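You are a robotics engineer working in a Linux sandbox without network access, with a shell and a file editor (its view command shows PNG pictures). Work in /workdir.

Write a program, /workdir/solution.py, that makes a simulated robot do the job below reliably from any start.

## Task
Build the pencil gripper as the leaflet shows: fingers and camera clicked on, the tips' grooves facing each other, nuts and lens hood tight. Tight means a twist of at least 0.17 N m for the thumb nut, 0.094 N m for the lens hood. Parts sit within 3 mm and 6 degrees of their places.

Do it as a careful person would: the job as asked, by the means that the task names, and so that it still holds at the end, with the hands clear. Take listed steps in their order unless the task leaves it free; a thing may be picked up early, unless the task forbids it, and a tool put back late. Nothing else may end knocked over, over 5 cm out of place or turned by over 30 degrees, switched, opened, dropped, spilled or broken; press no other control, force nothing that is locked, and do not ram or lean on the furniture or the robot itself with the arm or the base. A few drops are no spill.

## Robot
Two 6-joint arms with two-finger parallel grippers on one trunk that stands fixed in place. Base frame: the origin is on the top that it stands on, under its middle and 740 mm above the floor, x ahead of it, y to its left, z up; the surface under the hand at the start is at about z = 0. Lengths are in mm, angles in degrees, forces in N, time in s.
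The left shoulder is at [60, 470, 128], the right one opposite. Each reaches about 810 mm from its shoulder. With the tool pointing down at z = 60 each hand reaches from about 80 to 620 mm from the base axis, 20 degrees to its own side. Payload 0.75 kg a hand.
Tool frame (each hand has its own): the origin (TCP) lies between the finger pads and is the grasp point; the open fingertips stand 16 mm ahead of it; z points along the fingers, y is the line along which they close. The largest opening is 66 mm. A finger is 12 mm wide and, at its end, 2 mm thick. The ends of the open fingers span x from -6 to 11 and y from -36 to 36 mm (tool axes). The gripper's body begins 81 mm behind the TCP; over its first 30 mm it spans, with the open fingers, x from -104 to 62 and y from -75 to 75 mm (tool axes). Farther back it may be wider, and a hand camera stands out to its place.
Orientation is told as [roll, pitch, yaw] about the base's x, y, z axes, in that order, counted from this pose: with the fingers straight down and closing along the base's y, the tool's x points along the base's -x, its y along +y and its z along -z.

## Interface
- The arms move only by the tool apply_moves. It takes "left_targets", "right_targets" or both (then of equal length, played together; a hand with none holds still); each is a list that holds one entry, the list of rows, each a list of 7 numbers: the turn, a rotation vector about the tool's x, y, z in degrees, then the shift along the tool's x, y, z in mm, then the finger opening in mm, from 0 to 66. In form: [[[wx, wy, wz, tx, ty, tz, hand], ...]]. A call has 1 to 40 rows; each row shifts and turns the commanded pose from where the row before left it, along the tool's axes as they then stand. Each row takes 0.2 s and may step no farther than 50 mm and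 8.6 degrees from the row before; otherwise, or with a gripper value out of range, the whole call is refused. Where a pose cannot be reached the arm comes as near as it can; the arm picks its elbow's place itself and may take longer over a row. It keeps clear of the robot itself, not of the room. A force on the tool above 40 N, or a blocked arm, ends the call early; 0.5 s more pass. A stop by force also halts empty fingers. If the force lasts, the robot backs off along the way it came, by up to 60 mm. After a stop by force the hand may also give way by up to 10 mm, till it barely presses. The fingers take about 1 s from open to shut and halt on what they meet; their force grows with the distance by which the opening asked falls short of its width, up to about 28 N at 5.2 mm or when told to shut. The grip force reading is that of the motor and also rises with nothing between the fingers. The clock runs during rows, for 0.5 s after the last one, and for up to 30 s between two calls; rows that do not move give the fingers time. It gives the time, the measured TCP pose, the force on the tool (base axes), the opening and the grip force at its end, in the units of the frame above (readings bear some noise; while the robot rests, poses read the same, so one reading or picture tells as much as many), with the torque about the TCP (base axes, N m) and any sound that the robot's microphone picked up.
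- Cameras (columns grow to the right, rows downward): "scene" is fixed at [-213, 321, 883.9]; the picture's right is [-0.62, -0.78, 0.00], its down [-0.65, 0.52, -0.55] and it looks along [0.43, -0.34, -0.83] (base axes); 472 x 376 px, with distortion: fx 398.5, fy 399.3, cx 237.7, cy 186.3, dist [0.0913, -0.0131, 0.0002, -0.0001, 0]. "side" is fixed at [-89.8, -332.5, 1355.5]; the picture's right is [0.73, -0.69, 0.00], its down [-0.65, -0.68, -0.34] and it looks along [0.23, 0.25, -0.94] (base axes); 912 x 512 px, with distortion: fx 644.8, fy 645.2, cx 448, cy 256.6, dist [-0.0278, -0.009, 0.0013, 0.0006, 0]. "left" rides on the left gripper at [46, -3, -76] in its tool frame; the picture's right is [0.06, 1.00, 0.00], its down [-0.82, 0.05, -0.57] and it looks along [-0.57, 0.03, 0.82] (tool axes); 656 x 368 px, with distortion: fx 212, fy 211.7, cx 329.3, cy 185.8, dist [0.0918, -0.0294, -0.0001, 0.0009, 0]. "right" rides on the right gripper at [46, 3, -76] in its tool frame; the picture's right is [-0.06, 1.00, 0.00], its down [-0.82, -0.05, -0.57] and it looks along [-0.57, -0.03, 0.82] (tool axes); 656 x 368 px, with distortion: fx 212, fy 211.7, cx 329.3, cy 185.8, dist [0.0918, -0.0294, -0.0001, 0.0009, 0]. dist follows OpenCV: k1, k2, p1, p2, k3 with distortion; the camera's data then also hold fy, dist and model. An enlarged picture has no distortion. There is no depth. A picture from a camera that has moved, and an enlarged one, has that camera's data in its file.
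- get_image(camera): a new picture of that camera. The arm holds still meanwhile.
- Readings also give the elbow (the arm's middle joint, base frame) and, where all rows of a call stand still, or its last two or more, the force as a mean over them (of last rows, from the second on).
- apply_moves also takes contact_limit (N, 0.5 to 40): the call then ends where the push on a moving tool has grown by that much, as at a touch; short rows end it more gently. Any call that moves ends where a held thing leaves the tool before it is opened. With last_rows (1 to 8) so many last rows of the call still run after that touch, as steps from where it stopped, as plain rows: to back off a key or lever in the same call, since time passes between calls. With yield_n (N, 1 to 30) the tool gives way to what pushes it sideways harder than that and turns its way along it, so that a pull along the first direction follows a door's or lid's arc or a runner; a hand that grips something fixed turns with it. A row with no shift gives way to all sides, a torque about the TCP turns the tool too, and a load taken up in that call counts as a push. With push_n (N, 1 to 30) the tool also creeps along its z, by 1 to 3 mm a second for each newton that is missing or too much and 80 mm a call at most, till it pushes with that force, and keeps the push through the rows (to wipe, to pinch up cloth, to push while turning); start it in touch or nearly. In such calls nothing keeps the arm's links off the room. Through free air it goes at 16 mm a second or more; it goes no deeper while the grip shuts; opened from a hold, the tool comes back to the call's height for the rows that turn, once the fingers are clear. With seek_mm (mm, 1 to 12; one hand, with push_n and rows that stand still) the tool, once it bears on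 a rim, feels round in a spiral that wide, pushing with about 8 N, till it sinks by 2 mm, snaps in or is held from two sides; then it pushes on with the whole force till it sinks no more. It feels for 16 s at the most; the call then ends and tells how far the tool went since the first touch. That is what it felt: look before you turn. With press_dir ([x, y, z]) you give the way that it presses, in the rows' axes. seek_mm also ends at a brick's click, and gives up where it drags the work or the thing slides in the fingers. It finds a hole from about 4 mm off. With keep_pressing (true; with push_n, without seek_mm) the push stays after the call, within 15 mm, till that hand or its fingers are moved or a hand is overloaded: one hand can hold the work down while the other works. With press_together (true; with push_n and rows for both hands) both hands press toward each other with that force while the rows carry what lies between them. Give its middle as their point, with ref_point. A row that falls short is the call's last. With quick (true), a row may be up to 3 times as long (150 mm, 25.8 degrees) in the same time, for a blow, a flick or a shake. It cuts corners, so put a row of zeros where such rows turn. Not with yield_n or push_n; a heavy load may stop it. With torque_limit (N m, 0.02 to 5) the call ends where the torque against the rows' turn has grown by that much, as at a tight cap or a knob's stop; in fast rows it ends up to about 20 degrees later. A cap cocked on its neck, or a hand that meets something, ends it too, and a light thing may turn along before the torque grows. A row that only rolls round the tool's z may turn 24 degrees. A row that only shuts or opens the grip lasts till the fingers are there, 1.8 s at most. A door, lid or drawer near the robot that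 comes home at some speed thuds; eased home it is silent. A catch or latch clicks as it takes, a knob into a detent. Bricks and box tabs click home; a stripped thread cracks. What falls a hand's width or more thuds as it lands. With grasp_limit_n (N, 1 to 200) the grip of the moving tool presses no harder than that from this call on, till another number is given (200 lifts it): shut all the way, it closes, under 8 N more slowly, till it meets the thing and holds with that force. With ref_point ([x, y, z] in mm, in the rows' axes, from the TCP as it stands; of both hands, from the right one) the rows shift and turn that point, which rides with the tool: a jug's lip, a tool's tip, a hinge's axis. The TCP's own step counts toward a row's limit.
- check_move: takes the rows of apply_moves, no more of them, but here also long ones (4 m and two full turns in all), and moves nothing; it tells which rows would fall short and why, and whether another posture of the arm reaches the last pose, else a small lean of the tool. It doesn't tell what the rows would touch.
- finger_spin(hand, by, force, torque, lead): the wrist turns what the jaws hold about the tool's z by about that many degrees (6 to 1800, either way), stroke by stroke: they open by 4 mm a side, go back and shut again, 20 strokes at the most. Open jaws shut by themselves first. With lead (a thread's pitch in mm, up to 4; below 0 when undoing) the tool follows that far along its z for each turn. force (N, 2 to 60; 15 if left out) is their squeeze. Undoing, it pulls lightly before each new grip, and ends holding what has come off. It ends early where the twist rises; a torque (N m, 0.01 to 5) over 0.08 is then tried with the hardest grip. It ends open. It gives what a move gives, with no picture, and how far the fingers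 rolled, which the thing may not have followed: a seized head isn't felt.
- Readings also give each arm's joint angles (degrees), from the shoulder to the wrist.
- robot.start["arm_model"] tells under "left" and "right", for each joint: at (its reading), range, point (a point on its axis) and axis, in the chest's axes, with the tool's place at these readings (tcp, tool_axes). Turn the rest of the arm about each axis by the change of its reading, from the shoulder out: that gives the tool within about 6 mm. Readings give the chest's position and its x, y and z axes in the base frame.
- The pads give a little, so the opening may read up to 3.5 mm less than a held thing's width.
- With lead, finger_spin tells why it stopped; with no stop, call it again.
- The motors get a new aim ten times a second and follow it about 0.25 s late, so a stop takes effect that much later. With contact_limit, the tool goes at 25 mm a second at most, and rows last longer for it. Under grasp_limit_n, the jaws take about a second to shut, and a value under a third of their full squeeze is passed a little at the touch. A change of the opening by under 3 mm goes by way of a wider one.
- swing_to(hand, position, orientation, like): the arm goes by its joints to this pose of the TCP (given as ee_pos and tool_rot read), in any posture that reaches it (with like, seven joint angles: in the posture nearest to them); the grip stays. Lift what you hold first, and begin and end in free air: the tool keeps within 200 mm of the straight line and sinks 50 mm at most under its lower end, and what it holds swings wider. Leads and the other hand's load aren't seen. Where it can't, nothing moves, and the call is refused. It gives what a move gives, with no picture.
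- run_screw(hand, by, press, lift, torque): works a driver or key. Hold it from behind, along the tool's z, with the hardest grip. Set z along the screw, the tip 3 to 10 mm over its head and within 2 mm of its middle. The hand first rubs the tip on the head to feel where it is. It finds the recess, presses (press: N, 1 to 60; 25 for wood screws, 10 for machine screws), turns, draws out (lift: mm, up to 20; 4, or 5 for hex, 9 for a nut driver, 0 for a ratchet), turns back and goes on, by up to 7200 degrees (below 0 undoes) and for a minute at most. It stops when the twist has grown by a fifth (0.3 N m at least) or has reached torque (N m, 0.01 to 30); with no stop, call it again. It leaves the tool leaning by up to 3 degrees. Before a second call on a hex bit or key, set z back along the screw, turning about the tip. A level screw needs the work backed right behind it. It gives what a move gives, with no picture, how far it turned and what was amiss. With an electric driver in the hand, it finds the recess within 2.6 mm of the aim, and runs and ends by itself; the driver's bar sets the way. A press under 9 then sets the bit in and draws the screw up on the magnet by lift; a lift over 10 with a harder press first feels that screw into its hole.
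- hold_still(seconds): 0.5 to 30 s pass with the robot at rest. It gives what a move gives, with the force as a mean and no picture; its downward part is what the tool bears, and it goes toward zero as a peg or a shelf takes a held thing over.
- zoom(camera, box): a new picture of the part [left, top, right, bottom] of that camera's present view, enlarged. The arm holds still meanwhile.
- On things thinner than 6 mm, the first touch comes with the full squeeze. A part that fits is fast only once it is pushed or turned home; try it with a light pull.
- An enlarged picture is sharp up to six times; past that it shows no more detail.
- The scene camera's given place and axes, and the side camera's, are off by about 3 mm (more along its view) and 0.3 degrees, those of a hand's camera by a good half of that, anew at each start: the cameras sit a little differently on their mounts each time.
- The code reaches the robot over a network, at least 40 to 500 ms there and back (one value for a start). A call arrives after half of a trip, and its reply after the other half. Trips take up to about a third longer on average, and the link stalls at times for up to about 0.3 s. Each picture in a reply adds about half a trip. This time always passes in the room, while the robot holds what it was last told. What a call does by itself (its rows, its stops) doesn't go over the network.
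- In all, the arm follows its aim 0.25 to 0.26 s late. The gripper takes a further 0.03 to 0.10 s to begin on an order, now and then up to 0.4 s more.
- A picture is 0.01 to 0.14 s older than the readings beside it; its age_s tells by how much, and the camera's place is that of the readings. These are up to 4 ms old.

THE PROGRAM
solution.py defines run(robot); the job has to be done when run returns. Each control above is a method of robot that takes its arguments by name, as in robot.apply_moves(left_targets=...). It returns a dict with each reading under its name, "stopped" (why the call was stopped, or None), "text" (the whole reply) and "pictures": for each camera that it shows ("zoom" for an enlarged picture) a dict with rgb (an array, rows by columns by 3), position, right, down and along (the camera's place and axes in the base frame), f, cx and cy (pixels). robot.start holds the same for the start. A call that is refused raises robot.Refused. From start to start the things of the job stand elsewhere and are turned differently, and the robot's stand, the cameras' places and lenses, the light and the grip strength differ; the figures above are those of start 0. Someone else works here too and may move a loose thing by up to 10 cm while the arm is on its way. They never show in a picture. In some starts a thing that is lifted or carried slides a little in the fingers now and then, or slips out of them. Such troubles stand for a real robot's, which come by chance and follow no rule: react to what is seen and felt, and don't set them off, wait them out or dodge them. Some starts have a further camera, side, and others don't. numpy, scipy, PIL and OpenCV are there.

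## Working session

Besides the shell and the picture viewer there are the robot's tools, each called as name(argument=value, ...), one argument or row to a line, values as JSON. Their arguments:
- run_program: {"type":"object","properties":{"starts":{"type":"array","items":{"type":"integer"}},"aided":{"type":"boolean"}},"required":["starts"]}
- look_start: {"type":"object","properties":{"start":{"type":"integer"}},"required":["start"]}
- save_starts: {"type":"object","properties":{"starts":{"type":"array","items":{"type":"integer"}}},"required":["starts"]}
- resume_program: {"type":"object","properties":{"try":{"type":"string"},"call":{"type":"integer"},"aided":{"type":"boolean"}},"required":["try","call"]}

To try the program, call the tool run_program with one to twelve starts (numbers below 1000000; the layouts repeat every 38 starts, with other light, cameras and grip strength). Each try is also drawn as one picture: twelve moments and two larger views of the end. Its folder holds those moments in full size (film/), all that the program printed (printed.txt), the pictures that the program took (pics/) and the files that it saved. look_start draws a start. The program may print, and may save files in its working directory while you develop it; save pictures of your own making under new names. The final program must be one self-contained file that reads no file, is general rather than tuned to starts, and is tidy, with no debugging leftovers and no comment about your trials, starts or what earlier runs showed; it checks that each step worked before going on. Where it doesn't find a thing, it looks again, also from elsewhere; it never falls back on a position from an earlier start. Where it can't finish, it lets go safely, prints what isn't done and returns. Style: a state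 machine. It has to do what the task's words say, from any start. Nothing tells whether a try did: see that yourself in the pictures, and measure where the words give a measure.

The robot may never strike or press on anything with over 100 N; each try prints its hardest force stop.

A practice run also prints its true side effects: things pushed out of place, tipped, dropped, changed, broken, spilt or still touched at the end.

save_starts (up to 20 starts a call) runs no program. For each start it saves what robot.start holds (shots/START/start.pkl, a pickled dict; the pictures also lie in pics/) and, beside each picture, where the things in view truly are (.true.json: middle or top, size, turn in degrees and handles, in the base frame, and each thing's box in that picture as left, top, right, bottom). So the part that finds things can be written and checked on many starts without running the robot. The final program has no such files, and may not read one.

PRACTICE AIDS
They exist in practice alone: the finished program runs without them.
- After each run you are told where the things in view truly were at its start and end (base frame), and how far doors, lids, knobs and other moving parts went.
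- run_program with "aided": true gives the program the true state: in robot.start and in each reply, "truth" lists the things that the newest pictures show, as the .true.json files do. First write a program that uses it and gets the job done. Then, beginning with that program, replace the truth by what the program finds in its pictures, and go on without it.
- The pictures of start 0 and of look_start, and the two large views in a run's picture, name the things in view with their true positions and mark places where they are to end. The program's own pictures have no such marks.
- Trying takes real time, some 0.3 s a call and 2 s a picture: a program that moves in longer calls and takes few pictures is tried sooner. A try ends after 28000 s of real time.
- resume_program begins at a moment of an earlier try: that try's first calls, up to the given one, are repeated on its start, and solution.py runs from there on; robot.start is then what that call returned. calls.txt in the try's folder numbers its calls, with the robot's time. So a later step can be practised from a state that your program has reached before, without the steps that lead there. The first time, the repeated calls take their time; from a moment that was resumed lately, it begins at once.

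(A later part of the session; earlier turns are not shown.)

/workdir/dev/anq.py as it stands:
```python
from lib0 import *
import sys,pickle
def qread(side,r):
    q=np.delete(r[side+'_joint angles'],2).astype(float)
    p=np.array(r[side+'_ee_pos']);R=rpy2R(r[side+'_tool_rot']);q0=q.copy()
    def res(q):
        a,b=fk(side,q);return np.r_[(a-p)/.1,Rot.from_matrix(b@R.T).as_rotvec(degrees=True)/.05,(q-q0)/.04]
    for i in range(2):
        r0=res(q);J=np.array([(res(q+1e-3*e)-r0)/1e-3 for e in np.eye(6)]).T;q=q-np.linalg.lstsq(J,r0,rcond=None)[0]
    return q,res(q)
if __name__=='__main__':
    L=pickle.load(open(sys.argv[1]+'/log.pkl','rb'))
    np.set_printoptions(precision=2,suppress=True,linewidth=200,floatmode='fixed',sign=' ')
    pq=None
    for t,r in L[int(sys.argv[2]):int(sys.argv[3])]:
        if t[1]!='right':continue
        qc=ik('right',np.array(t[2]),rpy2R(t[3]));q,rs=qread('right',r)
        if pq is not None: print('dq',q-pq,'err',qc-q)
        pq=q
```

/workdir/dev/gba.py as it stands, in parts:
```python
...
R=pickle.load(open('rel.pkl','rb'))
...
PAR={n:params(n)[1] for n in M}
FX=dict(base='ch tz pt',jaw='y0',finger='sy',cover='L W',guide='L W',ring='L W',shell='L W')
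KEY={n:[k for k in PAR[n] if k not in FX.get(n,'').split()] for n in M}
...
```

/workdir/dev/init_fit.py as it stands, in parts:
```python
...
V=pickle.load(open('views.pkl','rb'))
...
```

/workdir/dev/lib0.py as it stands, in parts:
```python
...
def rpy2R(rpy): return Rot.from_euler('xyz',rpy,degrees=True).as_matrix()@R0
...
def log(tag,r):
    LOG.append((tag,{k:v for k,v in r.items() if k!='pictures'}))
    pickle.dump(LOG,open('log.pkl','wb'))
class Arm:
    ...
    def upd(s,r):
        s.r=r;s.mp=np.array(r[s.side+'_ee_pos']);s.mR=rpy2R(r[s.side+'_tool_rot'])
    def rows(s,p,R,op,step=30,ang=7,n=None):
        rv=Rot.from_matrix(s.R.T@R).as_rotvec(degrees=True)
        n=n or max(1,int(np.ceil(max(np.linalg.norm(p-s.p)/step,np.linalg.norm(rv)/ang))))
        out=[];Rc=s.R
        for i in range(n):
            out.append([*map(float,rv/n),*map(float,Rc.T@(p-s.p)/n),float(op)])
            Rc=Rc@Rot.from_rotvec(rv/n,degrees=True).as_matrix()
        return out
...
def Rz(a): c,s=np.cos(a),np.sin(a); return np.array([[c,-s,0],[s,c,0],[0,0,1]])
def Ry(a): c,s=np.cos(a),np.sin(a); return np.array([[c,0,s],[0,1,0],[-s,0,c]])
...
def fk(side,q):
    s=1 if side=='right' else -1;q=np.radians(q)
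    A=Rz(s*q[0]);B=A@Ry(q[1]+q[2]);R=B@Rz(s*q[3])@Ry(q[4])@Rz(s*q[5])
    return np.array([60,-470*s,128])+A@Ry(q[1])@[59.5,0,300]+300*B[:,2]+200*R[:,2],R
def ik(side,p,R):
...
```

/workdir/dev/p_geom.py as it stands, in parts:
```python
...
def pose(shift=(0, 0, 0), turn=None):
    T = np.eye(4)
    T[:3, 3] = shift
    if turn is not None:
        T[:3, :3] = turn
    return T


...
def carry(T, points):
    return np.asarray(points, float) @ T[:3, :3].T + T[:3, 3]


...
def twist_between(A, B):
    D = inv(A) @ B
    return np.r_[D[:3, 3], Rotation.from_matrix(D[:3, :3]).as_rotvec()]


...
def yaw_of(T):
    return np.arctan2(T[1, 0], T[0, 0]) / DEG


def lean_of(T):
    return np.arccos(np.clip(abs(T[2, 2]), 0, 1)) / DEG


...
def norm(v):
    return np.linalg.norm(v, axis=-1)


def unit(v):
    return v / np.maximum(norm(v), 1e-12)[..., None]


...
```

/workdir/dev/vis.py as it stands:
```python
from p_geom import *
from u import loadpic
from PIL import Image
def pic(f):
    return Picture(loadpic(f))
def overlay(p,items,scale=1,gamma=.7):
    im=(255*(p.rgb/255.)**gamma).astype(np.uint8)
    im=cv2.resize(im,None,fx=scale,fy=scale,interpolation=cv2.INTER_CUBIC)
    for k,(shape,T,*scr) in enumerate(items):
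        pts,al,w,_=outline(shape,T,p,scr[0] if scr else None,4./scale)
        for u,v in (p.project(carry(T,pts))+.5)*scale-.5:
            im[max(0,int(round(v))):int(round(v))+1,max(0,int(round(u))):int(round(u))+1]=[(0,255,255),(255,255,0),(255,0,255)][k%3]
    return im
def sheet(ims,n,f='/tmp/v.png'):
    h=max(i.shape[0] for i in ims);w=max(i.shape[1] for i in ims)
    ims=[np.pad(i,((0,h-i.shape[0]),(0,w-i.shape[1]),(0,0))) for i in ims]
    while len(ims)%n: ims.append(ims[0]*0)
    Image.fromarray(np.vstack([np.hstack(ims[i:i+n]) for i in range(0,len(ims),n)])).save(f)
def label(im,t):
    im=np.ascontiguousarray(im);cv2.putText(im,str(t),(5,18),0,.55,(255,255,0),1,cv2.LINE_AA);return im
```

```bash
cd /workdir/dev; cat > armfit.py <<'E'
from init_fit import *
from anq import qread
from lib0 import fk,Rz,Ry,rpy2R
from scipy.optimize import least_squares
np.set_printoptions(precision=2,suppress=True,linewidth=200,floatmode='fixed',sign=' ')
E,W,PAR=pickle.load(open(sys.argv[1],'rb'))
def chain(side,q):
    s=1 if side=='right' else -1;q=np.radians(q);p0=np.array([60,-470*s,128.])
    A=Rz(s*q[0]);el=p0+A@Ry(q[1])@[59.5,0,300];B=A@Ry(q[1]+q[2]);w=el+300*B[:,2];C=B@Rz(s*q[3]);R=C@Ry(q[4])@Rz(s*q[5])
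    return np.array([p0,p0,el,w,w,w]),np.array([[0,0,s],A[:,1],A[:,1],s*B[:,2],C[:,1],s*R[:,2]]),pose(w+200*R[:,2],R)
D=[]
for i in E:
    v=V[i];q,_=qread(v['side'],v['r']);pc=pic(v['pics'][0]);P_,A,T=chain(v['side'],q)
    mount=inv(T)@pc.read;true=pc.read@E[i]@inv(mount)
    # as joint deviations
    J=np.array([np.r_[np.cross(a,T[:3,3]-p),a] for p,a in zip(P_,A)]).T
    d=np.r_[true[:3,3]-T[:3,3],Rotation.from_matrix(true[:3,:3]@T[:3,:3].T).as_rotvec()]
    D.append(dict(i=i,side=v['side'],name=v['name'],q=q,true=true,T=T,dq=np.linalg.solve(J,d)/DEG,d=d,mount=mount))
if __name__=='__main__':
  for d in D[::2]: print(d['i'],d['name'][:4],d['q'].round().astype(int),d['dq'])
E
python armfit.py gba.pkl
```

```text
0 base [ 61  24  74   0  81  61] [-0.28  0.25  0.65  0.81 -1.27  5.77]
2 base [ 71  -7 122 -20  36  34] [-0.40  0.71  0.66  0.21 -2.07  6.26]
4 base [  42   29   73   30   89 -112] [ 0.09 -0.82  2.06  0.49 -2.05  5.51]
6 base [  62   22   79    0   79  107] [-0.37  0.22  0.74  0.72 -1.29  5.62]
8 base [ 63  24  74   0  81 -26] [-0.09 -0.22  1.55  0.69 -1.96  5.92]
10 jaw [  54    7  110    0   62   54] [-0.17 -0.11 -0.10  0.79 -0.18  5.90]
12 jaw [ 64  30  78  -9 102 165] [-0.40 -0.13  0.01  0.69 -0.22  5.66]
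14 jaw [ 82  -2 126 -39  57 104] [-0.26  0.70 -1.01  1.25  0.55  5.08]
16 jaw [ 36  -9 133  41  48 -91] [ 0.37  0.08 -0.72 -1.06  0.27  8.22]
18 jaw [ 40  -5 126   0  58  40] [-0.29 -0.09  0.00  0.88 -0.29  5.72]
20 jaw [ 57  15 103 -12  92 159] [-0.37 -0.31  0.14  0.62 -0.41  5.78]
22 jaw [  12  -16  140   38   60 -109] [-0.41 -0.61  0.54  0.77 -0.46  5.71]
24 tip [  61    2  117    0   60   61] [ 0.02  0.53 -0.63  0.32  0.38  6.43]
26 tip [ 70  25  86  -6 100 170] [-0.34  0.22 -0.27  0.56  0.19  5.82]
28 tip [  40    4  117   31   72 -124] [-0.48 -0.24  0.36  0.89 -0.21  5.60]
30 post [  51    8  109   11   92 -161] [-0.29 -0.12  0.11  0.52 -0.13  5.71]
32 post [ 88   1 119 -21  84 145] [-0.36 -0.14 -0.01  0.62 -0.29  5.72]
34 post [  31   -8  130   29   76 -131] [ 0.22 -0.58  0.41  0.33 -0.67  7.01]
36 fing [ 53   1 118 -14  88 157] [-0.44 -0.30  0.12  0.62 -0.39  5.70]
38 fing [   9   -3  124   20   85 -148] [-0.22 -0.74  0.52  0.43 -0.63  5.92]
40 fing [ 46   7 111 -34  69 111] [-0.48 -0.10 -0.27  0.99 -0.25  5.49]
42 fing [  8 -12 134  36  38 -67] [ 0.44  0.05 -0.27 -0.77 -0.49  7.81]
44 nut [ 15  -2 123   1  58  14] [-3.43  1.65 -2.26  5.31  2.81  0.94]
46 nut [ 37   9 111 -21  84 144] [-0.35  0.03 -0.08  0.54 -0.24  5.77]
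48 nut [ -12   -1  126   32   72 -127] [-1.08 -0.06  0.41  1.15 -0.03  4.79]
50 bear [  68   12  105    0   61   68] [-0.35 -0.01 -0.34  1.06  0.07  5.58]
52 bear [ 84  -9 136 -37  31  63] [ 0.31 -0.34  0.24  0.03 -0.25  6.81]
54 bear [  50   11  109   34   68 -116] [-0.37 -0.04  0.07  0.81  0.09  5.74]
57 came [ 70   2 121  29  32 -52] [-0.04 -0.20 -0.44 -0.35  0.67  6.08]
60 hood [ 68  59  26 -29 108 112] [-1.78  2.37 -2.83  1.26  1.14  4.88]
62 hood [ 56  13 106  -7  28  11] [-2.84  2.33 -0.91  9.81 -2.83 -8.92]
64 moto [  18   56   29   27  115 -125] [-1.04  1.59 -2.72  2.30  3.33 -1.74]
66 moto [ 22   7 111  26  35 -45] [-0.64  1.25 -1.61  1.75  2.26 -1.68]
68 moto [ 47  30  75 -31  80 104] [-1.94  0.69 -1.36  2.49  1.42 -3.47]
70 boar [  29   27   83   28   88 -127] [-0.74  0.37 -0.70  1.50  2.28 -2.02]
72 boar [ 44  -7 131   9  23 -14] [-1.46  1.13 -1.25  3.96  2.12 -4.70]
74 boar [ 65  24  87 -29  83 122] [-2.02 -0.01 -0.23  1.90  1.05 -3.21]
76 boar [  42   47   49    7  115 -166] [-1.27 -0.33  0.55  1.48  1.45 -2.67]
78 pini [  43   29   82   31   81 -116] [-0.93  0.31 -0.48  1.72  2.34 -2.19]
80 pini [ 65   1 123 -19  25  30] [-1.58  0.61 -0.70  3.51  1.38 -4.36]
82 pini [ 75  38  65 -26  95 127] [-1.56 -1.32 -0.09  2.36  0.80 -2.39]
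84 cove [  34    1  113    1   65   34] [-1.44  1.40 -1.46  2.04  2.00 -2.95]
86 cove [   7   -6  126   36   66 -111] [-0.69  0.91 -0.92  1.95  2.12 -2.15]
88 cove [ 51  23  86 -15  98 152] [-1.74 -0.04 -0.09  1.36  1.42 -3.06]
90 guid [  26    2  118   27   79 -134] [-1.08  0.27 -0.41  1.63  2.20 -2.39]
92 guid [ 82   7 112 -23  84 139] [-1.99 -0.65  0.62  1.22  0.94 -2.96]
94 guid [  47   19   94    9   97 -165] [-1.34  0.05 -0.09  1.30  2.12 -2.71]
96 ring [ 74  16  95   0  68  74] [-1.55  0.14 -0.00  1.81  1.37 -2.91]
98 ring [ 64  -8 131  34  34 -61] [-1.43  0.39 -0.52  2.72  2.54 -3.40]
100 ring [  65   40   58   18  107 -144] [-1.17 -1.03  1.65  1.41  1.19 -2.76]
102 base [ 55  15  92  29  51 -59] [-0.70  1.15 -0.33  2.57  1.06 -2.80]
104 base [  67   48   32    0   99  112] [-1.46 -0.77  3.00  1.79 -0.70 -2.84]
106 base [ 73   4 119 -40  15  48] [-1.75  1.69 -0.93  2.82  0.30 -3.58]
```

```bash
cd /workdir/dev; cat > armfit2.py <<'E'
from armfit import *
def grav(side,q):
    P_,A,T=chain(side,q);g=np.array([0,0,-1.])
    pts=[((P_[1]+P_[2])/2,1.0,1),((P_[2]+P_[3])/2,.7,2),(T[:3,3]-120*T[:3,2]+10*T[:3,0],.8,5)]
    return np.array([sum(m*9.81e-3*np.cross(c-P_[j],g)@A[j] for c,m,k in pts if k>=j) for j in range(6)])
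def predict(d,x):
    G=grav(d['side'],d['q'])
    q=d['q']+x[:6]+x[12:18]*G+x[18:24]*np.tanh(G/.05)
    return pose(x[24:27],rot(x[27:30]*DEG))@chain(d['side'],q)[2]@d['mount']@pose(x[6:9],rot(x[9:12]*DEG))
def res(d,x):
    C=d['true']@d['mount'];X=pose((0,0,160));t=twist_between(predict(d,x)@X,C@X);return np.r_[t[:3],t[3:]/DEG]
for side in('right','left'):
  DD=[d for d in D if d['side']==side and d['name'] not in sys.argv[2].split(',')]
  for name,sg in dict(off=[5]*6+[1e-3]*24,mount=[5]*6+[1.2]*3+[.2]*3+[1e-3]*18,sag=[5]*6+[1.2]*3+[.2]*3+[1]*6+[1e-3]*12,play=[5]*6+[1.2]*3+[.2]*3+[1]*6+[.5]*6+[1e-3]*6,base=[5]*6+[1.2]*3+[.2]*3+[1]*6+[1e-3]*6+[3]*3+[.5]*3).items():
    sg=np.array(sg,float);sd=np.array([.5,.5,.8,.2,.2,.2])
    r=least_squares(lambda y:np.r_[np.concatenate([res(d,y*sg)/sd for d in DD]),y],np.zeros(30),loss='cauchy',f_scale=2);x=r.x*sg
    Rr=np.array([res(d,x) for d in DD]);print(side,name,'mad',1.48*np.median(abs(Rr),0),'cost %.0f'%r.cost);print('   ',x[:6],x[6:12],'\n   ',x[12:18],x[18:24],x[24:])
    if name=='sag': pickle.dump({d['i']:inv(d['T']@d['mount'])@predict(d,x) for d in D if d['side']==side},open(f'/tmp/E_{side}.pkl','wb'))
E
python armfit2.py gba.pkl base,hood,camera,pinion
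```

```text
right off mad [ 1.32  0.41  0.45  0.37  0.18  0.18] cost 198
    [-0.21 -0.11  0.06  0.55 -0.30  5.86] [ 0.00 -0.00 -0.00  0.00  0.00  0.00] 
    [ 0.00 -0.00 -0.00 -0.00 -0.00  0.00] [-0.00  0.00 -0.00 -0.00 -0.00  0.00] [-0.00 -0.00  0.00  0.00  0.00 -0.00]
right mount mad [ 0.38  0.44  0.49  0.38  0.13  0.15] cost 149
    [-0.26 -0.08  0.15  0.67 -0.42  5.88] [ 1.10  0.58 -0.35  0.01  0.03  0.02] 
    [-0.00 -0.00 -0.00  0.00 -0.00  0.00] [ 0.00  0.00  0.00  0.00 -0.00  0.00] [-0.00 -0.00  0.00 -0.00  0.00 -0.00]
right sag mad [ 0.23  0.36  0.52  0.37  0.13  0.14] cost 144
    [-0.26 -0.07  0.26  0.65 -0.44  5.89] [ 1.04  0.34 -0.41  0.08  0.01 -0.00] 
    [ 0.00 -0.00 -0.05 -0.22 -0.64  0.01] [ 0.00  0.00 -0.00  0.00  0.00  0.00] [-0.00 -0.00  0.00  0.00  0.00 -0.00]
right play mad [ 0.23  0.37  0.53  0.37  0.12  0.13] cost 144
    [-0.26 -0.07  0.28  0.65 -0.43  5.89] [ 1.03  0.33 -0.42  0.09  0.01 -0.00] 
    [ 0.00 -0.00 -0.05 -0.31 -0.67  0.01] [-0.00 -0.00  0.00  0.01  0.00  0.06] [-0.00 -0.00  0.00  0.00  0.00 -0.00]
right base mad [ 0.21  0.26  0.34  0.34  0.13  0.17] cost 135
    [-0.20 -0.09  0.16  0.61 -0.47  5.90] [ 0.94 -0.23  0.10 -0.00  0.03  0.01] 
    [-0.00 -0.02 -0.03 -0.13 -0.23  0.00] [-0.00 -0.00 -0.00  0.00  0.00  0.00] [-0.27 -0.42  0.65 -0.12  0.23 -0.08]
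left off mad [ 2.57  0.83  5.42  0.39  0.27  0.23] cost 278
    [-0.96  0.30 -0.63  1.58  2.14 -2.21] [-0.00  0.00  0.00 -0.00 -0.00 -0.00] 
    [ 0.00  0.00 -0.00 -0.00 -0.00  0.00] [ 0.00  0.00  0.00 -0.00 -0.00  0.00] [ 0.00  0.00  0.00 -0.00  0.00 -0.00]
left mount mad [ 1.82  0.64  1.56  0.26  0.19  0.13] cost 156
    [-1.32  0.48 -0.59  1.81  2.00 -2.35] [-1.23  1.68  2.93  0.08 -0.50 -0.12] 
    [-0.00 -0.00 -0.00 -0.00  0.00  0.00] [-0.00  0.00  0.00 -0.00  0.00  0.00] [ 0.00  0.00  0.00 -0.00  0.00 -0.00]
left sag mad [ 1.87  0.60  1.39  0.28  0.14  0.14] cost 150
    [-1.30  0.79 -0.42  1.78  1.99 -2.34] [-1.07  1.81  2.76  0.05 -0.48 -0.12] 
    [-0.00 -0.04 -0.08 -0.29  0.13 -0.01] [ 0.00  0.00 -0.00  0.00  0.00 -0.00] [ 0.00  0.00  0.00 -0.00  0.00 -0.00]
left play mad [ 1.80  0.54  1.39  0.27  0.14  0.15] cost 150
    [-1.30  0.77 -0.32  1.78  2.02 -2.34] [-1.06  1.72  2.76  0.07 -0.49 -0.12] 
    [ 0.00 -0.04 -0.11 -0.56 -0.20 -0.01] [-0.00  0.01 -0.00  0.04  0.07 -0.03] [ 0.00  0.00  0.00 -0.00  0.00 -0.00]
left base mad [ 0.22  0.21  0.35  0.15  0.12  0.09] cost 35
    [-0.94  0.26 -0.35  1.78  1.89 -1.77] [-1.75  0.06  3.43  0.07 -0.07 -0.02] 
    [-0.00  0.00  0.07  0.31  0.09  0.00] [-0.00  0.00 -0.00  0.00  0.00  0.00] [ 2.34  2.53  3.31 -0.27 -0.00 -0.47]
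```

```bash
cd /workdir/dev; sed -i "s/if name=='sag': pickle/if name=='base': pickle/" armfit2.py; python armfit2.py gba.pkl base,hood,camera,pinion >/dev/null; cat > reinit.py <<'E'
from ba import *
_,W,PAR=pickle.load(open('gba2.pkl','rb'));R=pickle.load(open('rel.pkl','rb'))
E={**pickle.load(open('/tmp/E_left.pkl','rb')),**pickle.load(open('/tmp/E_right.pkl','rb'))}
for k in W:
  if k[0] in('base','hood','camera') or k[1]==402:
    Ts=[]
    for i,v in enumerate(V):
        if (v['name'],v['X'][0])==k and i in E:
            T=pic(v['pics'][1]).read@E[i]@R[i];print(k,i,T[:3,3].round(1),round(yaw_of(T),1),round(lean_of(T),1));Ts.append(np.r_[T[:3,3],yaw_of(T)])
    m=np.median(Ts,0);W[k]=at(m[0],m[1],0,m[3])
    if k[0]=='base': PAR['base']['dz']=m[2]
pickle.dump((E,W,PAR),open('gba.pkl','wb'))
E
cp gba.pkl gba_old.pkl; python reinit.py
```

```text
('base', 272) 0 [270.4 -49.9  -0.6] -90.0 0.1
('base', 272) 1 [ 2.705e+02 -5.010e+01 -1.000e-01] -90.1 0.1
('base', 272) 2 [ 2.703e+02 -4.910e+01 -1.000e-01] -90.0 0.2
('base', 272) 3 [270.1 -48.8  -0.8] -90.0 0.1
('base', 272) 4 [269.7 -49.5  -0.4] -90.0 0.3
('base', 272) 5 [270.5 -49.6  -1.1] -90.0 0.1
('base', 272) 6 [270.4 -49.7  -0.9] -90.0 0.0
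('base', 272) 7 [270.5 -49.6  -0.7] -90.0 0.1
('base', 272) 8 [270.4 -49.4  -0.7] -90.0 0.1
('base', 272) 9 [270.4 -48.8  -0.3] -89.9 0.1
('base', 272) 101 [269.5 -49.7  -0.3] -89.9 0.1
('base', 272) 102 [269.6 -49.9  -0.5] -90.0 0.2
('base', 272) 103 [ 2.697e+02 -4.950e+01  1.000e-01] -89.9 0.3
('base', 272) 104 [269.7 -49.7  -0.6] -90.0 0.1
('base', 272) 105 [270.  -49.5  -0.4] -90.0 0.1
('base', 272) 106 [270.2 -50.1   0.4] -90.0 0.1
('finger', 402) 39 [ 390.5 -350.9    0. ] -168.4 0.2
('finger', 402) 40 [ 390.7 -350.9   -0.6] -168.3 0.3
('finger', 402) 41 [ 3.905e+02 -3.506e+02 -2.000e-01] -168.5 0.3
('finger', 402) 42 [ 390.2 -351.     0.4] -168.3 0.5
('finger', 402) 43 [ 390.5 -350.6    0. ] -166.7 0.5
('camera', 144) 56 [145.7 -36.9  -0.2] 17.3 0.4
('camera', 144) 57 [145.9 -35.6  -0.9] 16.3 0.7
('camera', 144) 58 [145.7 -36.3  -0.3] 17.4 0.5
('hood', 372) 60 [387.1 -21.8  11.5] 17.7 1.6
('hood', 372) 61 [382.3 -29.7  11.9] 13.6 1.3
('hood', 372) 62 [385.5 -38.   12. ] 10.7 0.3
('hood', 372) 63 [395.5 -28.9  -2.9] 19.7 11.4
```

```bash
cd /workdir/dev; python - <<'E'
from ba import *
E,W,PAR=pickle.load(open('gba.pkl','rb'));R=pickle.load(open('rel.pkl','rb'))
A=np.zeros((3,3));b=np.zeros(3)
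for i in (60,61,62,63):
    C=pic(V[i]['pics'][1]).read@E[i];X=carry(C@R[i],[0,0,12.6]);d=unit(X-C[:3,3]);Mx=np.eye(3)-np.outer(d,d);A+=Mx;b+=Mx@C[:3,3]
X0=np.linalg.solve(A,b);print(X0)
for i in (60,61,62,63):
    C=pic(V[i]['pics'][1]).read@E[i];X=carry(C@R[i],[0,0,12.6]);s=norm(X0-C[:3,3])/norm(X-C[:3,3]);print(s)
W['hood',372]=at(X0[0],X0[1]);PAR['hood'].update(d=19.73*1.11,h=14,hole=12.5)
pickle.dump((E,W,PAR),open('gba.pkl','wb'))
E
sed -i "s/FX=dict(base='ch tz pt'/FX=dict(base='ch tz pt z L W'/" gba.py
time python gba.py "[(6,0),(4,0),(4,1),(3,1),(3,1)]"; python armfit2.py gba.pkl none | grep -A2 base
```

```text
[396.694803   -30.56588132  12.1958344 ]
1.112926761079213
1.113505577197533
1.1094957814089006
0.9870911645729191
('base', 272) [-84, -85, -85, -84, -84, -84, -84, -84, -84, -86, -88, -89, -90, -88, -88, -91]
('finger', 402) [-163, -163, -163, -162, -161]
('camera', 144) [23, 22, 23]
('hood', 372) [23, 19, 16, 25]
6 0.784 []
4 0.729 []
4 0.725 []
3 0.710 []
3 0.712 []
base dz=0.01 fw=149.90 fd=115.60 fy=7.97 fh=6.17 fr=-0.71 c=7.95 r=0.44 tw=25.75 ty=60.93 nw=10.09 nd=10.05 ny=48.15 nz=43.91 nc=1.49 nt=2.36 mo=36.64 mi=31.30 mz=32.84 sw=9.02 sd=42.76 sx=28.05 sz=35.72 si=3.21 sj=36.97 ud=5.69 ux=46.15 uz=93.14 uc=0.82 ut=1.61 cd=8.99 cx=64.23 y1=-40.11 y2=40.09
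jaw y1=2.22 y2=6.60 x0=0.02 pitch=6.28 wr=4.05 wt=1.07 h=9.88 pw=11.98 pd=8.96 px=16.01 py=-2.12 pc=1.44 pt=2.36
tip w=14.70 d=18.39 w0=14.37 d0=18.09 z1=15.70 g0=19.15 g1=26.92 gx=4.18 tx=-2.11 tz=23.91 r=0.30 r0=0.58
post w=18.81 d=18.67 h=40.04 r=1.04 tw=8.95 td=8.92 c=1.44 t=2.20
finger sw=18.73 sd=15.66 sh=16.74 bw=12.04 bd=19.09 by=-7.29 bh=16.71 tw=7.99 td=11.98 ty=-8.92 c=1.45 t=2.25 r=0.64
camera w=27.96 d=28.15 c=4.26 h=23.85 r=0.21 ld=11.43 lh=30.72 lc=0.91 lt=1.23
nut bd=13.69 bh=12.16 d=23.68 hole=6.59
bearing d=15.52 h=9.48 hole=7.16 r=0.57 ro=13.76 ri=9.66
hood d=21.81 h=13.86 hole=12.44
motor w=29.77 z1=6.40 z2=23.83 h=30.41 r=1.22 sd=5.79 c=1.40 t=2.33
board t=2.50 ct=1.49 cw=9.97 cy=-6.98 c0=14.00 c1=27.02 mt=1.77 mw=9.85 my=7.99 m0=17.83 m1=21.91 hw=40.10 hd=56.04 hh=12.65 r=0.44
pinion r0=9.18 r1=11.84 r2=13.75 w0=1.11 w1=1.13 w2=0.48 h=9.91 hole=6.98
cover c=8.45 hole=6.78 hx=46.07 r=0.27 sw=57.77 sd=10.60 sy=19.09 bd=16.75 kw=70.09 kd=40.50
guide c=7.82 hole=6.65 hx=46.17 r=0.44 fz=5.06 ch=8.00 ww=76.36 wd=48.43 bx=17.20 bd=18.75 bz=14.86
ring c=8.08 hole=6.34 hx=46.01 r=0.51 ww=76.03 wd=48.11
shell c=8.25 hole=6.99 hx=45.89 r=0.44 ww=76.09 wd=48.14
[('base', 270.0, -49.9, -90.0), ('finger', 390.5, -350.5, -168.1), ('camera', 145.5, -37.0, 16.8), ('hood', 395.2, -29.9, 3.0)]
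right base mad [ 0.18  0.20  0.23  0.13  0.06  0.06] cost 44
    [-0.15 -0.09  0.21  0.63 -0.52  5.96] [ 1.10 -0.00 -0.30 -0.04 -0.00 -0.02] 
    [-0.00 -0.01 -0.03 -0.09 -0.05  0.02] [ 0.00 -0.00  0.00  0.00  0.00  0.00] [-0.11 -0.72  0.96 -0.01  0.11 -0.05]
--
left base mad [ 0.18  0.23  0.29  0.18  0.08  0.06] cost 36
    [-0.97  0.11 -0.08  1.77  1.89 -1.81] [-1.72  0.35  3.05  0.04 -0.08 -0.02] 
    [ 0.00  0.00 -0.01  0.11  0.01 -0.01] [-0.00  0.00  0.00  0.00  0.00 -0.00] [ 2.27  2.40  2.12 -0.20  0.03 -0.46]
real	0m27.490s
user	0m29.138s
sys	0m1.364s
```

```bash
cd /workdir/dev
cat > anf.py <<'E'
from anq import *
np.set_printoptions(precision=3,suppress=True,linewidth=200,floatmode='fixed',sign=' ')
def chain(side,q):
    s=1 if side=='right' else -1;q=np.radians(q);p0=np.array([60,-470*s,128.])
    A=Rz(s*q[0]);el=p0+A@Ry(q[1])@[59.5,0,300];B=A@Ry(q[1]+q[2]);w=el+300*B[:,2];C=B@Rz(s*q[3]);R=C@Ry(q[4])@Rz(s*q[5])
    return np.array([p0,p0,el,w,w,w]),np.array([[0,0,s],A[:,1],A[:,1],s*B[:,2],C[:,1],s*R[:,2]]),w+200*R[:,2]
for run in ('008_start1','009_start0','010_start0'):
  L=pickle.load(open('../runs/'+run+'/log.pkl','rb'))
  for side in('right','left'):
    X=[];Y=[]
    for t,r in L:
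        if t[1]!=side or side+'_mean force' not in r: continue
        qc=ik(side,np.array(t[2]),rpy2R(t[3]))
        if qc is None: continue
        q,_=qread(side,r);P,A,p=chain(side,q)
        F=np.array(r[side+'_mean force']);Mo=np.array(r[side+'_wrist_torque'])
        X.append([a@(np.cross((p-o)/1000,F)+Mo) for o,a in zip(P,A)]);Y.append(qc-q)
    if len(X)<8: continue
    X=np.array(X);Y=np.array(Y);ok=abs(Y).max(1)<3;X=X[ok];Y=Y[ok];o=[]
    for j in range(6):
        c=np.polyfit(X[:,j],Y[:,j],1);o.append([*c,1.48*np.median(abs(Y[:,j]-np.polyval(c,X[:,j]))),np.percentile(abs(X[:,j]),90)])
    print(run,side,len(X));print(np.array(o).T)
print(L[5][1]['text'])
E
python anf.py
```

```text
008_start1 right 24
[[-0.369  0.913 -0.136 -1.124  0.072 -2.941]
 [ 0.029 -0.263 -0.003  0.017  0.112  0.077]
 [ 0.108  0.822  0.336  0.428  0.326  0.156]
 [ 0.241  1.166  3.237  0.225  2.053  0.054]]
009_start0 right 64
[[-0.128 -0.251  0.164  0.028 -0.061 -1.623]
 [-0.103  0.389  0.742  0.036 -0.376 -0.084]
 [ 0.173  0.315  0.290  0.366  0.259  0.440]
 [ 0.289  1.458  1.619  0.348  0.381  0.048]]
009_start0 left 31
[[-0.391  0.073 -0.411 -0.578  0.532 -3.145]
 [ 0.054  0.982 -0.332 -0.423 -0.202  0.261]
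 [ 0.237  0.215  0.307  0.334  0.316  0.441]
 [ 0.261  1.301  1.161  0.265  0.333  0.039]]
010_start0 left 11
[[-0.197 -0.016  0.053 -0.469 -0.125 -0.899]
 [ 0.036  0.836 -0.280  0.165 -0.013  0.083]
 [ 0.197  0.313  0.552  0.137  0.306  0.266]
 [ 0.301  1.578  3.374  0.251  3.079  0.045]]
t: 14.2
left_ee_pos: [174.4, 63.5, 93.9]
left_tool_rot: [-0.9, -0.4, 0.0]
left_contact_force: [0.6, -0.8, 2.9]
left_mean force: [0.81, -0.81, 3.0]
left_wrist_torque: [0.16, 0.09, 0.0]
left_gripper_width: 66.0
left_grasp_force: 0.1
left_joint angles: [74.3, 15.7, 0.0, 95.2, -0.1, 68.1, 74.3]
left_elbow: [96.9, 335.9, 401.1]
right_ee_pos: [279.4, -421.6, 246.7]
right_tool_rot: [0.4, 0.3, 0.0]
right_contact_force: [-0.2, 1.0, -2.4]
right_mean force: [0.16, 0.79, -2.94]
right_wrist_torque: [-0.03, -0.14, -0.03]
right_gripper_width: 66.0
right_grasp_force: 0.0
right_joint angles: [12.0, -25.1, 0.0, 111.1, 0.5, 94.3, 12.0]
right_elbow: [-11.8, -484.8, 425.0]
left joints allow a turn about the tool's z of: [250.0, -100.0]
chest position: [0.1, 0.1, 128.0]
chest axes: [[1.0, 0.0, 0.0], [0.0, 1.0, 0.0], [0.0, 0.0, 1.0]]
```

```bash
cd /workdir/dev; cat > anf2.py <<'E'
exec(open('anf.py').read().split('for run in')[0])
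np.set_printoptions(precision=2)
L=pickle.load(open('../runs/008_start1/log.pkl','rb'));side='right';pq=None
print(len(L))
for t,r in L[:70]:
    if t[1]!=side: continue
    qc=ik(side,np.array(t[2]),rpy2R(t[3]));q,_=qread(side,r);P,A,p=chain(side,q)
    F=np.array(r.get(side+'_mean force',r[side+'_contact_force']));Mo=np.array(r[side+'_wrist_torque'])
    if pq is not None: print('dq',q-pq,'err',qc-q,'tau',np.array([a@(np.cross((p-o)/1000,F)+Mo) for o,a in zip(P,A)]))
    pq=q
E
python anf2.py | head -60
```

```text
153
dq [ 3.06  3.09 -2.98  2.36  2.26  3.12] err [ 0.06  0.63 -0.48  0.68  0.36  0.08] tau [-0.24  1.16  3.29 -0.27  2.04 -0.05]
dq [-5.84 -4.07  5.39 -5.21 -5.65 -5.79] err [-0.11 -1.30  0.13 -0.12  0.01 -0.13] tau [-0.09 -0.40 -3.27 -0.02 -2.35  0.02]
dq [ 1.29 -0.01 -0.88  1.03  1.24  1.10] err [ 0.10  0.20 -0.49  0.35  0.28  0.27] tau [-0.06  1.90  3.32 -0.08  1.61 -0.02]
dq [ 1.53  1.13 -1.64  1.46  1.69  1.49] err [ 0.07  0.58 -0.35  0.39  0.09  0.28] tau [-0.13  1.19  3.42 -0.14  2.12 -0.06]
dq [ 1.55  1.42 -1.19  1.19  1.19  1.51] err [ 0.02  0.66 -0.66  0.70  0.40  0.26] tau [ 0.53  0.85  3.32  0.11  2.21 -0.03]
dq [ 1.49  1.71 -1.90  1.48  1.74  1.79] err [ 0.03  0.45 -0.26  0.73  0.16 -0.03] tau [ 0.15  1.26  3.40 -0.09  2.09 -0.02]
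dq [ 0.10  0.00 -0.01  0.08 -0.04  0.10] err [-0.07  0.45 -0.25  0.65  0.20 -0.13] tau [-0.03  0.53  2.02 -0.08  1.41 -0.02]
dq [-5.92 -3.99  5.15 -5.15 -5.47 -5.89] err [-0.14 -1.56  0.60 -0.20 -0.33 -0.24] tau [ 0.13 -0.34 -2.81  0.10 -2.03  0.04]
dq [ 1.36 -0.03 -0.81  0.79  1.29  1.09] err [ 0.00 -0.03 -0.09  0.51 -0.12  0.17] tau [-0.24  1.05  2.44 -0.11  1.33 -0.01]
dq [ 1.51  0.84 -1.11  1.61  0.91  1.38] err [-0.00  0.62 -0.48  0.40  0.47  0.29] tau [-0.11  1.20  3.38 -0.12  2.06 -0.05]
dq [ 1.39  1.68 -1.82  1.49  1.97  1.73] err [ 0.11  0.44 -0.16  0.41  0.00  0.06] tau [-0.17  0.93  2.96 -0.17  1.88 -0.01]
dq [ 1.61  1.61 -1.67  1.29  1.62  1.50] err [-0.00  0.33  0.01  0.62 -0.12  0.05] tau [-0.13  1.06  3.26 -0.18  2.06  0.00]
dq [ 0.01  0.03 -0.08  0.00  0.02  0.01] err [-0.01  0.30  0.09  0.61 -0.13  0.05] tau [ 0.02  1.09  3.19 -0.17  1.99 -0.05]
dq [-6.02 -4.11  5.63 -5.18 -6.06 -6.02] err [ 0.00 -1.59  0.46 -0.21 -0.07  0.07] tau [ 0.26 -0.40 -3.11  0.15 -2.23  0.02]
dq [ 1.41 -0.08 -0.77  1.05  1.33  1.21] err [ 0.09 -0.01 -0.27  0.24  0.10  0.36] tau [-0.15  1.25  2.62 -0.08  1.37 -0.04]
dq [ 1.69  0.98 -1.37  1.11  1.43  1.68] err [-0.10  0.51 -0.40  0.63  0.17  0.18] tau [-0.05  0.98  3.17 -0.05  1.99 -0.05]
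dq [ 1.42  1.72 -1.99  1.70  1.81  1.70] err [-0.02  0.30  0.09  0.43 -0.14 -0.01] tau [-0.07  0.97  2.85 -0.08  1.78  0.01]
dq [ 1.52  1.38 -1.12  1.31  1.27  1.50] err [-0.03  0.42 -0.29  0.62  0.09 -0.02] tau [ 0.07  1.20  3.31 -0.13  2.05 -0.00]
dq [-0.00  0.01 -0.07 -0.00  0.03 -0.00] err [-0.23  0.21 -0.01  0.42 -0.14 -0.21] tau [ 0.12  0.08  0.98  0.03  0.91  0.03]
dq [-0.27 -0.02  0.01  0.01  0.02 -0.19] err [-0.16  0.03  0.18  0.21 -0.35 -0.23] tau [ 0.06  0.21  1.32  0.02  1.09  0.03]
dq [-0.16  0.02 -0.03 -0.09 -0.34 -0.08] err [-0.20 -0.19  0.40  0.10 -0.22 -0.34] tau [-0.21 -0.44 -0.79 -0.02 -0.30 -0.01]
dq [-0.25  0.01 -0.02  0.00 -0.01 -0.22] err [-0.15 -0.40  0.62 -0.10 -0.41 -0.32] tau [ 0.17 -0.41 -0.23  0.16  0.04  0.02]
dq [-0.07 -0.01  0.02 -0.50 -0.07  0.01] err [-0.28 -0.59  0.80  0.20 -0.54 -0.53] tau [-0.24 -0.54 -1.04  0.02 -0.49  0.03]
dq [-0.26  0.02  0.26 -0.01 -0.25 -0.19] err [-0.22 -0.81  0.74  0.02 -0.49 -0.55] tau [ 0.16 -1.09 -2.43  0.23 -1.34  0.04]
dq [-0.20  0.01  0.53 -0.22 -0.49 -0.71] err [-0.22 -1.02  0.41  0.04 -0.20 -0.04] tau [ 0.11 -0.85 -2.89  0.18 -1.88  0.05]
dq [-0.21 -0.03  0.08 -0.18 -0.07 -0.20] err [-0.21 -1.19  0.53  0.02 -0.33 -0.04] tau [-0.20  0.03 -1.98 -0.04 -1.69  0.02]
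dq [-0.11  0.02  0.37 -0.41 -0.45 -0.10] err [-0.30 -1.41  0.35  0.23 -0.08 -0.13] tau [ 0.08 -0.53 -3.16  0.10 -2.25  0.02]
dq [-0.30 -0.03  0.04 -0.00 -0.03 -0.20] err [-0.20 -1.57  0.51  0.03 -0.25 -0.13] tau [ 0.10  0.10 -2.16  0.16 -1.88  0.03]
dq [-0.17 -0.01  0.00 -0.39 -0.02 -0.08] err [-0.23 -1.76  0.71  0.22 -0.43 -0.25] tau [ 0.07  0.04 -2.62  0.10 -2.17  0.03]
dq [-0.31 -0.09  0.12  0.00 -0.17 -0.24] err [-0.13 -1.88  0.79  0.02 -0.46 -0.21] tau [ 0.41 -0.22 -2.83  0.20 -2.22  0.01]
dq [-0.08 -0.44  0.53 -0.58 -0.53 -0.08] err [-0.25 -1.63  0.46  0.40 -0.13 -0.33] tau [ 0.13 -0.71 -3.69  0.10 -2.60  0.03]
dq [-0.31 -0.07  0.08  0.01  0.01 -0.20] err [-0.14 -1.76  0.58  0.19 -0.34 -0.32] tau [ 0.33  0.31 -1.35  0.08 -1.27  0.03]
dq [-0.20 -0.15  0.05  0.08 -0.04 -0.10] err [-0.14 -1.81  0.74 -0.09 -0.49 -0.42] tau [ 0.04 -0.26 -2.97  0.05 -2.27 -0.00]
dq [-0.05 -0.12  0.09 -0.51 -0.31 -0.41] err [-0.29 -1.89  0.85  0.23 -0.38 -0.21] tau [ 0.26 -0.49 -3.19  0.11 -2.31 -0.00]
dq [-0.02 -0.13  0.29  0.02 -0.18 -0.01] err [-0.07 -1.56  0.36  0.41 -0.00 -0.00] tau [ 0.30 -0.52 -3.30  0.01 -2.37 -0.05]
dq [ 0.21 -0.08  0.03  0.08  0.11  0.10] err [-0.08 -1.28  0.13  0.53  0.09  0.09] tau [ 0.25  0.56 -0.71  0.02 -1.02 -0.05]
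dq [ 0.16 -0.01 -0.21  0.21  0.51  0.22] err [-0.04 -1.07  0.14  0.52 -0.22  0.08] tau [-0.15  1.57  2.18 -0.13  0.83 -0.05]
dq [ 0.29 -0.01 -0.09 -0.00  0.11  0.20] err [-0.13 -0.86  0.02  0.72 -0.13  0.08] tau [ 0.02  1.50  1.86 -0.10  0.68 -0.05]
dq [-0.00 -0.02 -0.02  0.64 -0.01 -0.01] err [ 0.08 -0.64 -0.16  0.28  0.08  0.29] tau [ 0.08  1.66  2.17 -0.07  0.83  0.00]
dq [ 0.25  0.03 -0.05 -0.01  0.02  0.22] err [ 0.03 -0.47 -0.30  0.49  0.26  0.27] tau [-0.25  0.62  1.09 -0.19  0.58 -0.03]
dq [ 0.16 -0.03 -0.43  0.39  0.49  0.12] err [ 0.07 -0.25 -0.07  0.30 -0.03  0.35] tau [-0.17  1.27  2.70 -0.18  1.48 -0.01]
dq [ 0.28  0.02 -0.05  0.05  0.04  0.19] err [-0.01 -0.07 -0.22  0.44  0.13  0.36] tau [ 0.03  0.12  1.13 -0.04  0.83 -0.00]
dq [ 0.27  0.00 -0.05  0.01  0.02  0.29] err [-0.08  0.13 -0.38  0.63  0.31  0.27] tau [ 0.33  0.80  2.05  0.09  1.23  0.01]
dq [ 0.01 -0.02 -0.30  0.60  0.44  0.41] err [ 0.11  0.36 -0.27  0.23  0.08  0.06] tau [ 0.01  0.95  3.12 -0.12  1.99 -0.01]
dq [ 0.28  0.04 -0.20 -0.00  0.10  0.29] err [ 0.03  0.51 -0.27  0.43  0.18 -0.03] tau [-0.04  1.12  3.22 -0.12  1.98 -0.00]
dq [ 0.20  0.26 -0.13  0.10  0.18  0.10] err [ 0.02  0.46 -0.34  0.53  0.20  0.07] tau [-0.43  1.10  3.33 -0.33  2.14 -0.04]
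dq [ 0.36  0.23 -0.24  0.12  0.24  0.32] err [-0.13  0.43 -0.30  0.61  0.15 -0.06] tau [ 0.24  1.12  3.02 -0.02  1.80 -0.04]
dq [ 0.14  0.29 -0.32  0.10  0.26  0.18] err [-0.08  0.34 -0.18  0.72  0.09 -0.03] tau [-0.44  1.12  3.10 -0.30  1.92  0.01]
dq [ 0.11  0.03 -0.08  0.52  0.02  0.11] err [ 0.01  0.50 -0.30  0.39  0.27  0.06] tau [-0.02  0.64  2.68 -0.19  1.86  0.01]
dq [ 0.23  0.27 -0.26  0.09  0.35  0.11] err [-0.02  0.43 -0.24  0.50  0.11  0.15] tau [-0.42  1.26  3.40 -0.34  2.06 -0.03]
dq [-2.54 -1.01  3.34 -2.14 -4.07 -1.62] err [-0.22 -1.75  0.70 -0.04 -0.42 -0.15] tau [ 0.03 -1.09 -3.75  0.10 -2.42  0.04]
dq [ 2.01 -0.08 -1.79 -3.84 -0.28 -0.97] err [ 0.12 -0.06 -0.19 -0.31 -0.40 -0.13] tau [-0.04  1.17  2.79  0.14  1.87  0.01]
dq [-6.66 -0.03 -1.13  0.78 -0.00 -0.92] err [-0.48 -1.78 -0.14  0.51 -0.16 -0.29] tau [-0.07  1.60  1.13  0.01  0.11  0.04]
dq [ 5.00 -0.27  1.72  6.17 -0.31  1.89] err [-0.00  0.38  0.37  0.63 -0.21 -0.18] tau [ 0.15 -1.44 -1.63  0.06 -0.49 -0.03]
dq [ 0.99 -0.03 -0.70 -6.17  0.48 -0.09] err [-0.01 -1.02 -0.16 -0.07 -0.07 -0.48] tau [ 0.02  1.87  2.13  0.13  0.74  0.04]
dq [-3.36  0.12  0.39  3.67  1.61 -0.02] err [-0.48 -1.59  0.62  0.65  0.34 -0.06] tau [ 0.01 -0.86 -3.65  0.02 -2.75 -0.01]
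dq [ 0.34 -0.11  1.88  2.83 -3.62  3.49] err [-0.11 -1.37  0.62  0.68 -0.46 -0.08] tau [ 0.27 -0.86 -3.14  0.16 -2.07 -0.02]
dq [ 3.86 -0.09 -0.38 -4.77  7.55  1.02] err [ 0.03  0.09 -0.03  0.03  0.13  0.24] tau [-0.13  1.53  3.43  0.04  1.88 -0.00]
dq [ 0.94  0.58 -0.10 -2.66 -3.62 -3.20] err [ 0.01  0.32  0.25  0.01 -0.63 -0.47] tau [-0.60  0.31  1.57 -0.13  1.25  0.01]Exception ignored on flushing sys.stdout:
BrokenPipeError: [Errno 32] Broken pipe
```

```bash
cd /workdir; cat > dev/x_steps.py <<'E'
def run(robot):
    rng=np.random.default_rng(1)
    A={s:Arm(robot,s) for s in('left','right')}
    def swing(s,p,rpy):
        a=A[s];r=robot.swing_to(hand=s,position=list(p),orientation=list(rpy));a.p=np.array(p,float);a.R=rpy2R(rpy);a.upd(r);log(('go',s,list(p),list(rpy),66,'swing'),r);return r
    r=swing('left',[280,300,200],[0,0,0]);print(r['text'])
    r=swing('right',[280,-100,160],[0,0,30])
    print(robot.check_move(right_targets=[[[0,0,0,0,0,20,66],[0,0,0,-900,0,0,66]]])['text'])
    def q_of(s): return np.delete(A[s].r[s+'_joint angles'],2)
    def path(qs):
        out={}
        for s in A:
            a=A[s];rows=[]
            for q in qs[s]:
                p,R=fk(s,q);rows+=a.rows(p,R,66,n=1);a.p=p;a.R=R
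            out[s+'_targets']=[rows]
        r=robot.apply_moves(**out)
        for s in A: A[s].upd(r)
        log(('path',{s:np.array(qs[s]) for s in A}),r)
    home={s:q_of(s) for s in A}
    sc=np.array([.7,2.2,1.2,1,1,1])
    for k in range(240):
        q={s:q_of(s) for s in A}
        d={s:rng.uniform(.15,1.3,6)*sc*np.where(rng.normal(size=6)*1.5>q[s]-home[s],1,-1) for s in A}
        if k%3==0: path({s:[q[s]+d[s]] for s in A})
        elif k%3==1: path({s:[q[s]+d[s],q[s]+d[s]*.5] for s in A})
        else: path({s:[q[s]+d[s],q[s]+d[s],q[s]+d[s]*.5] for s in A})
        path({s:[q_of(s)] for s in A})
E
cat dev/lib0.py dev/x_steps.py > solution.py
```

```text
(no output)
```

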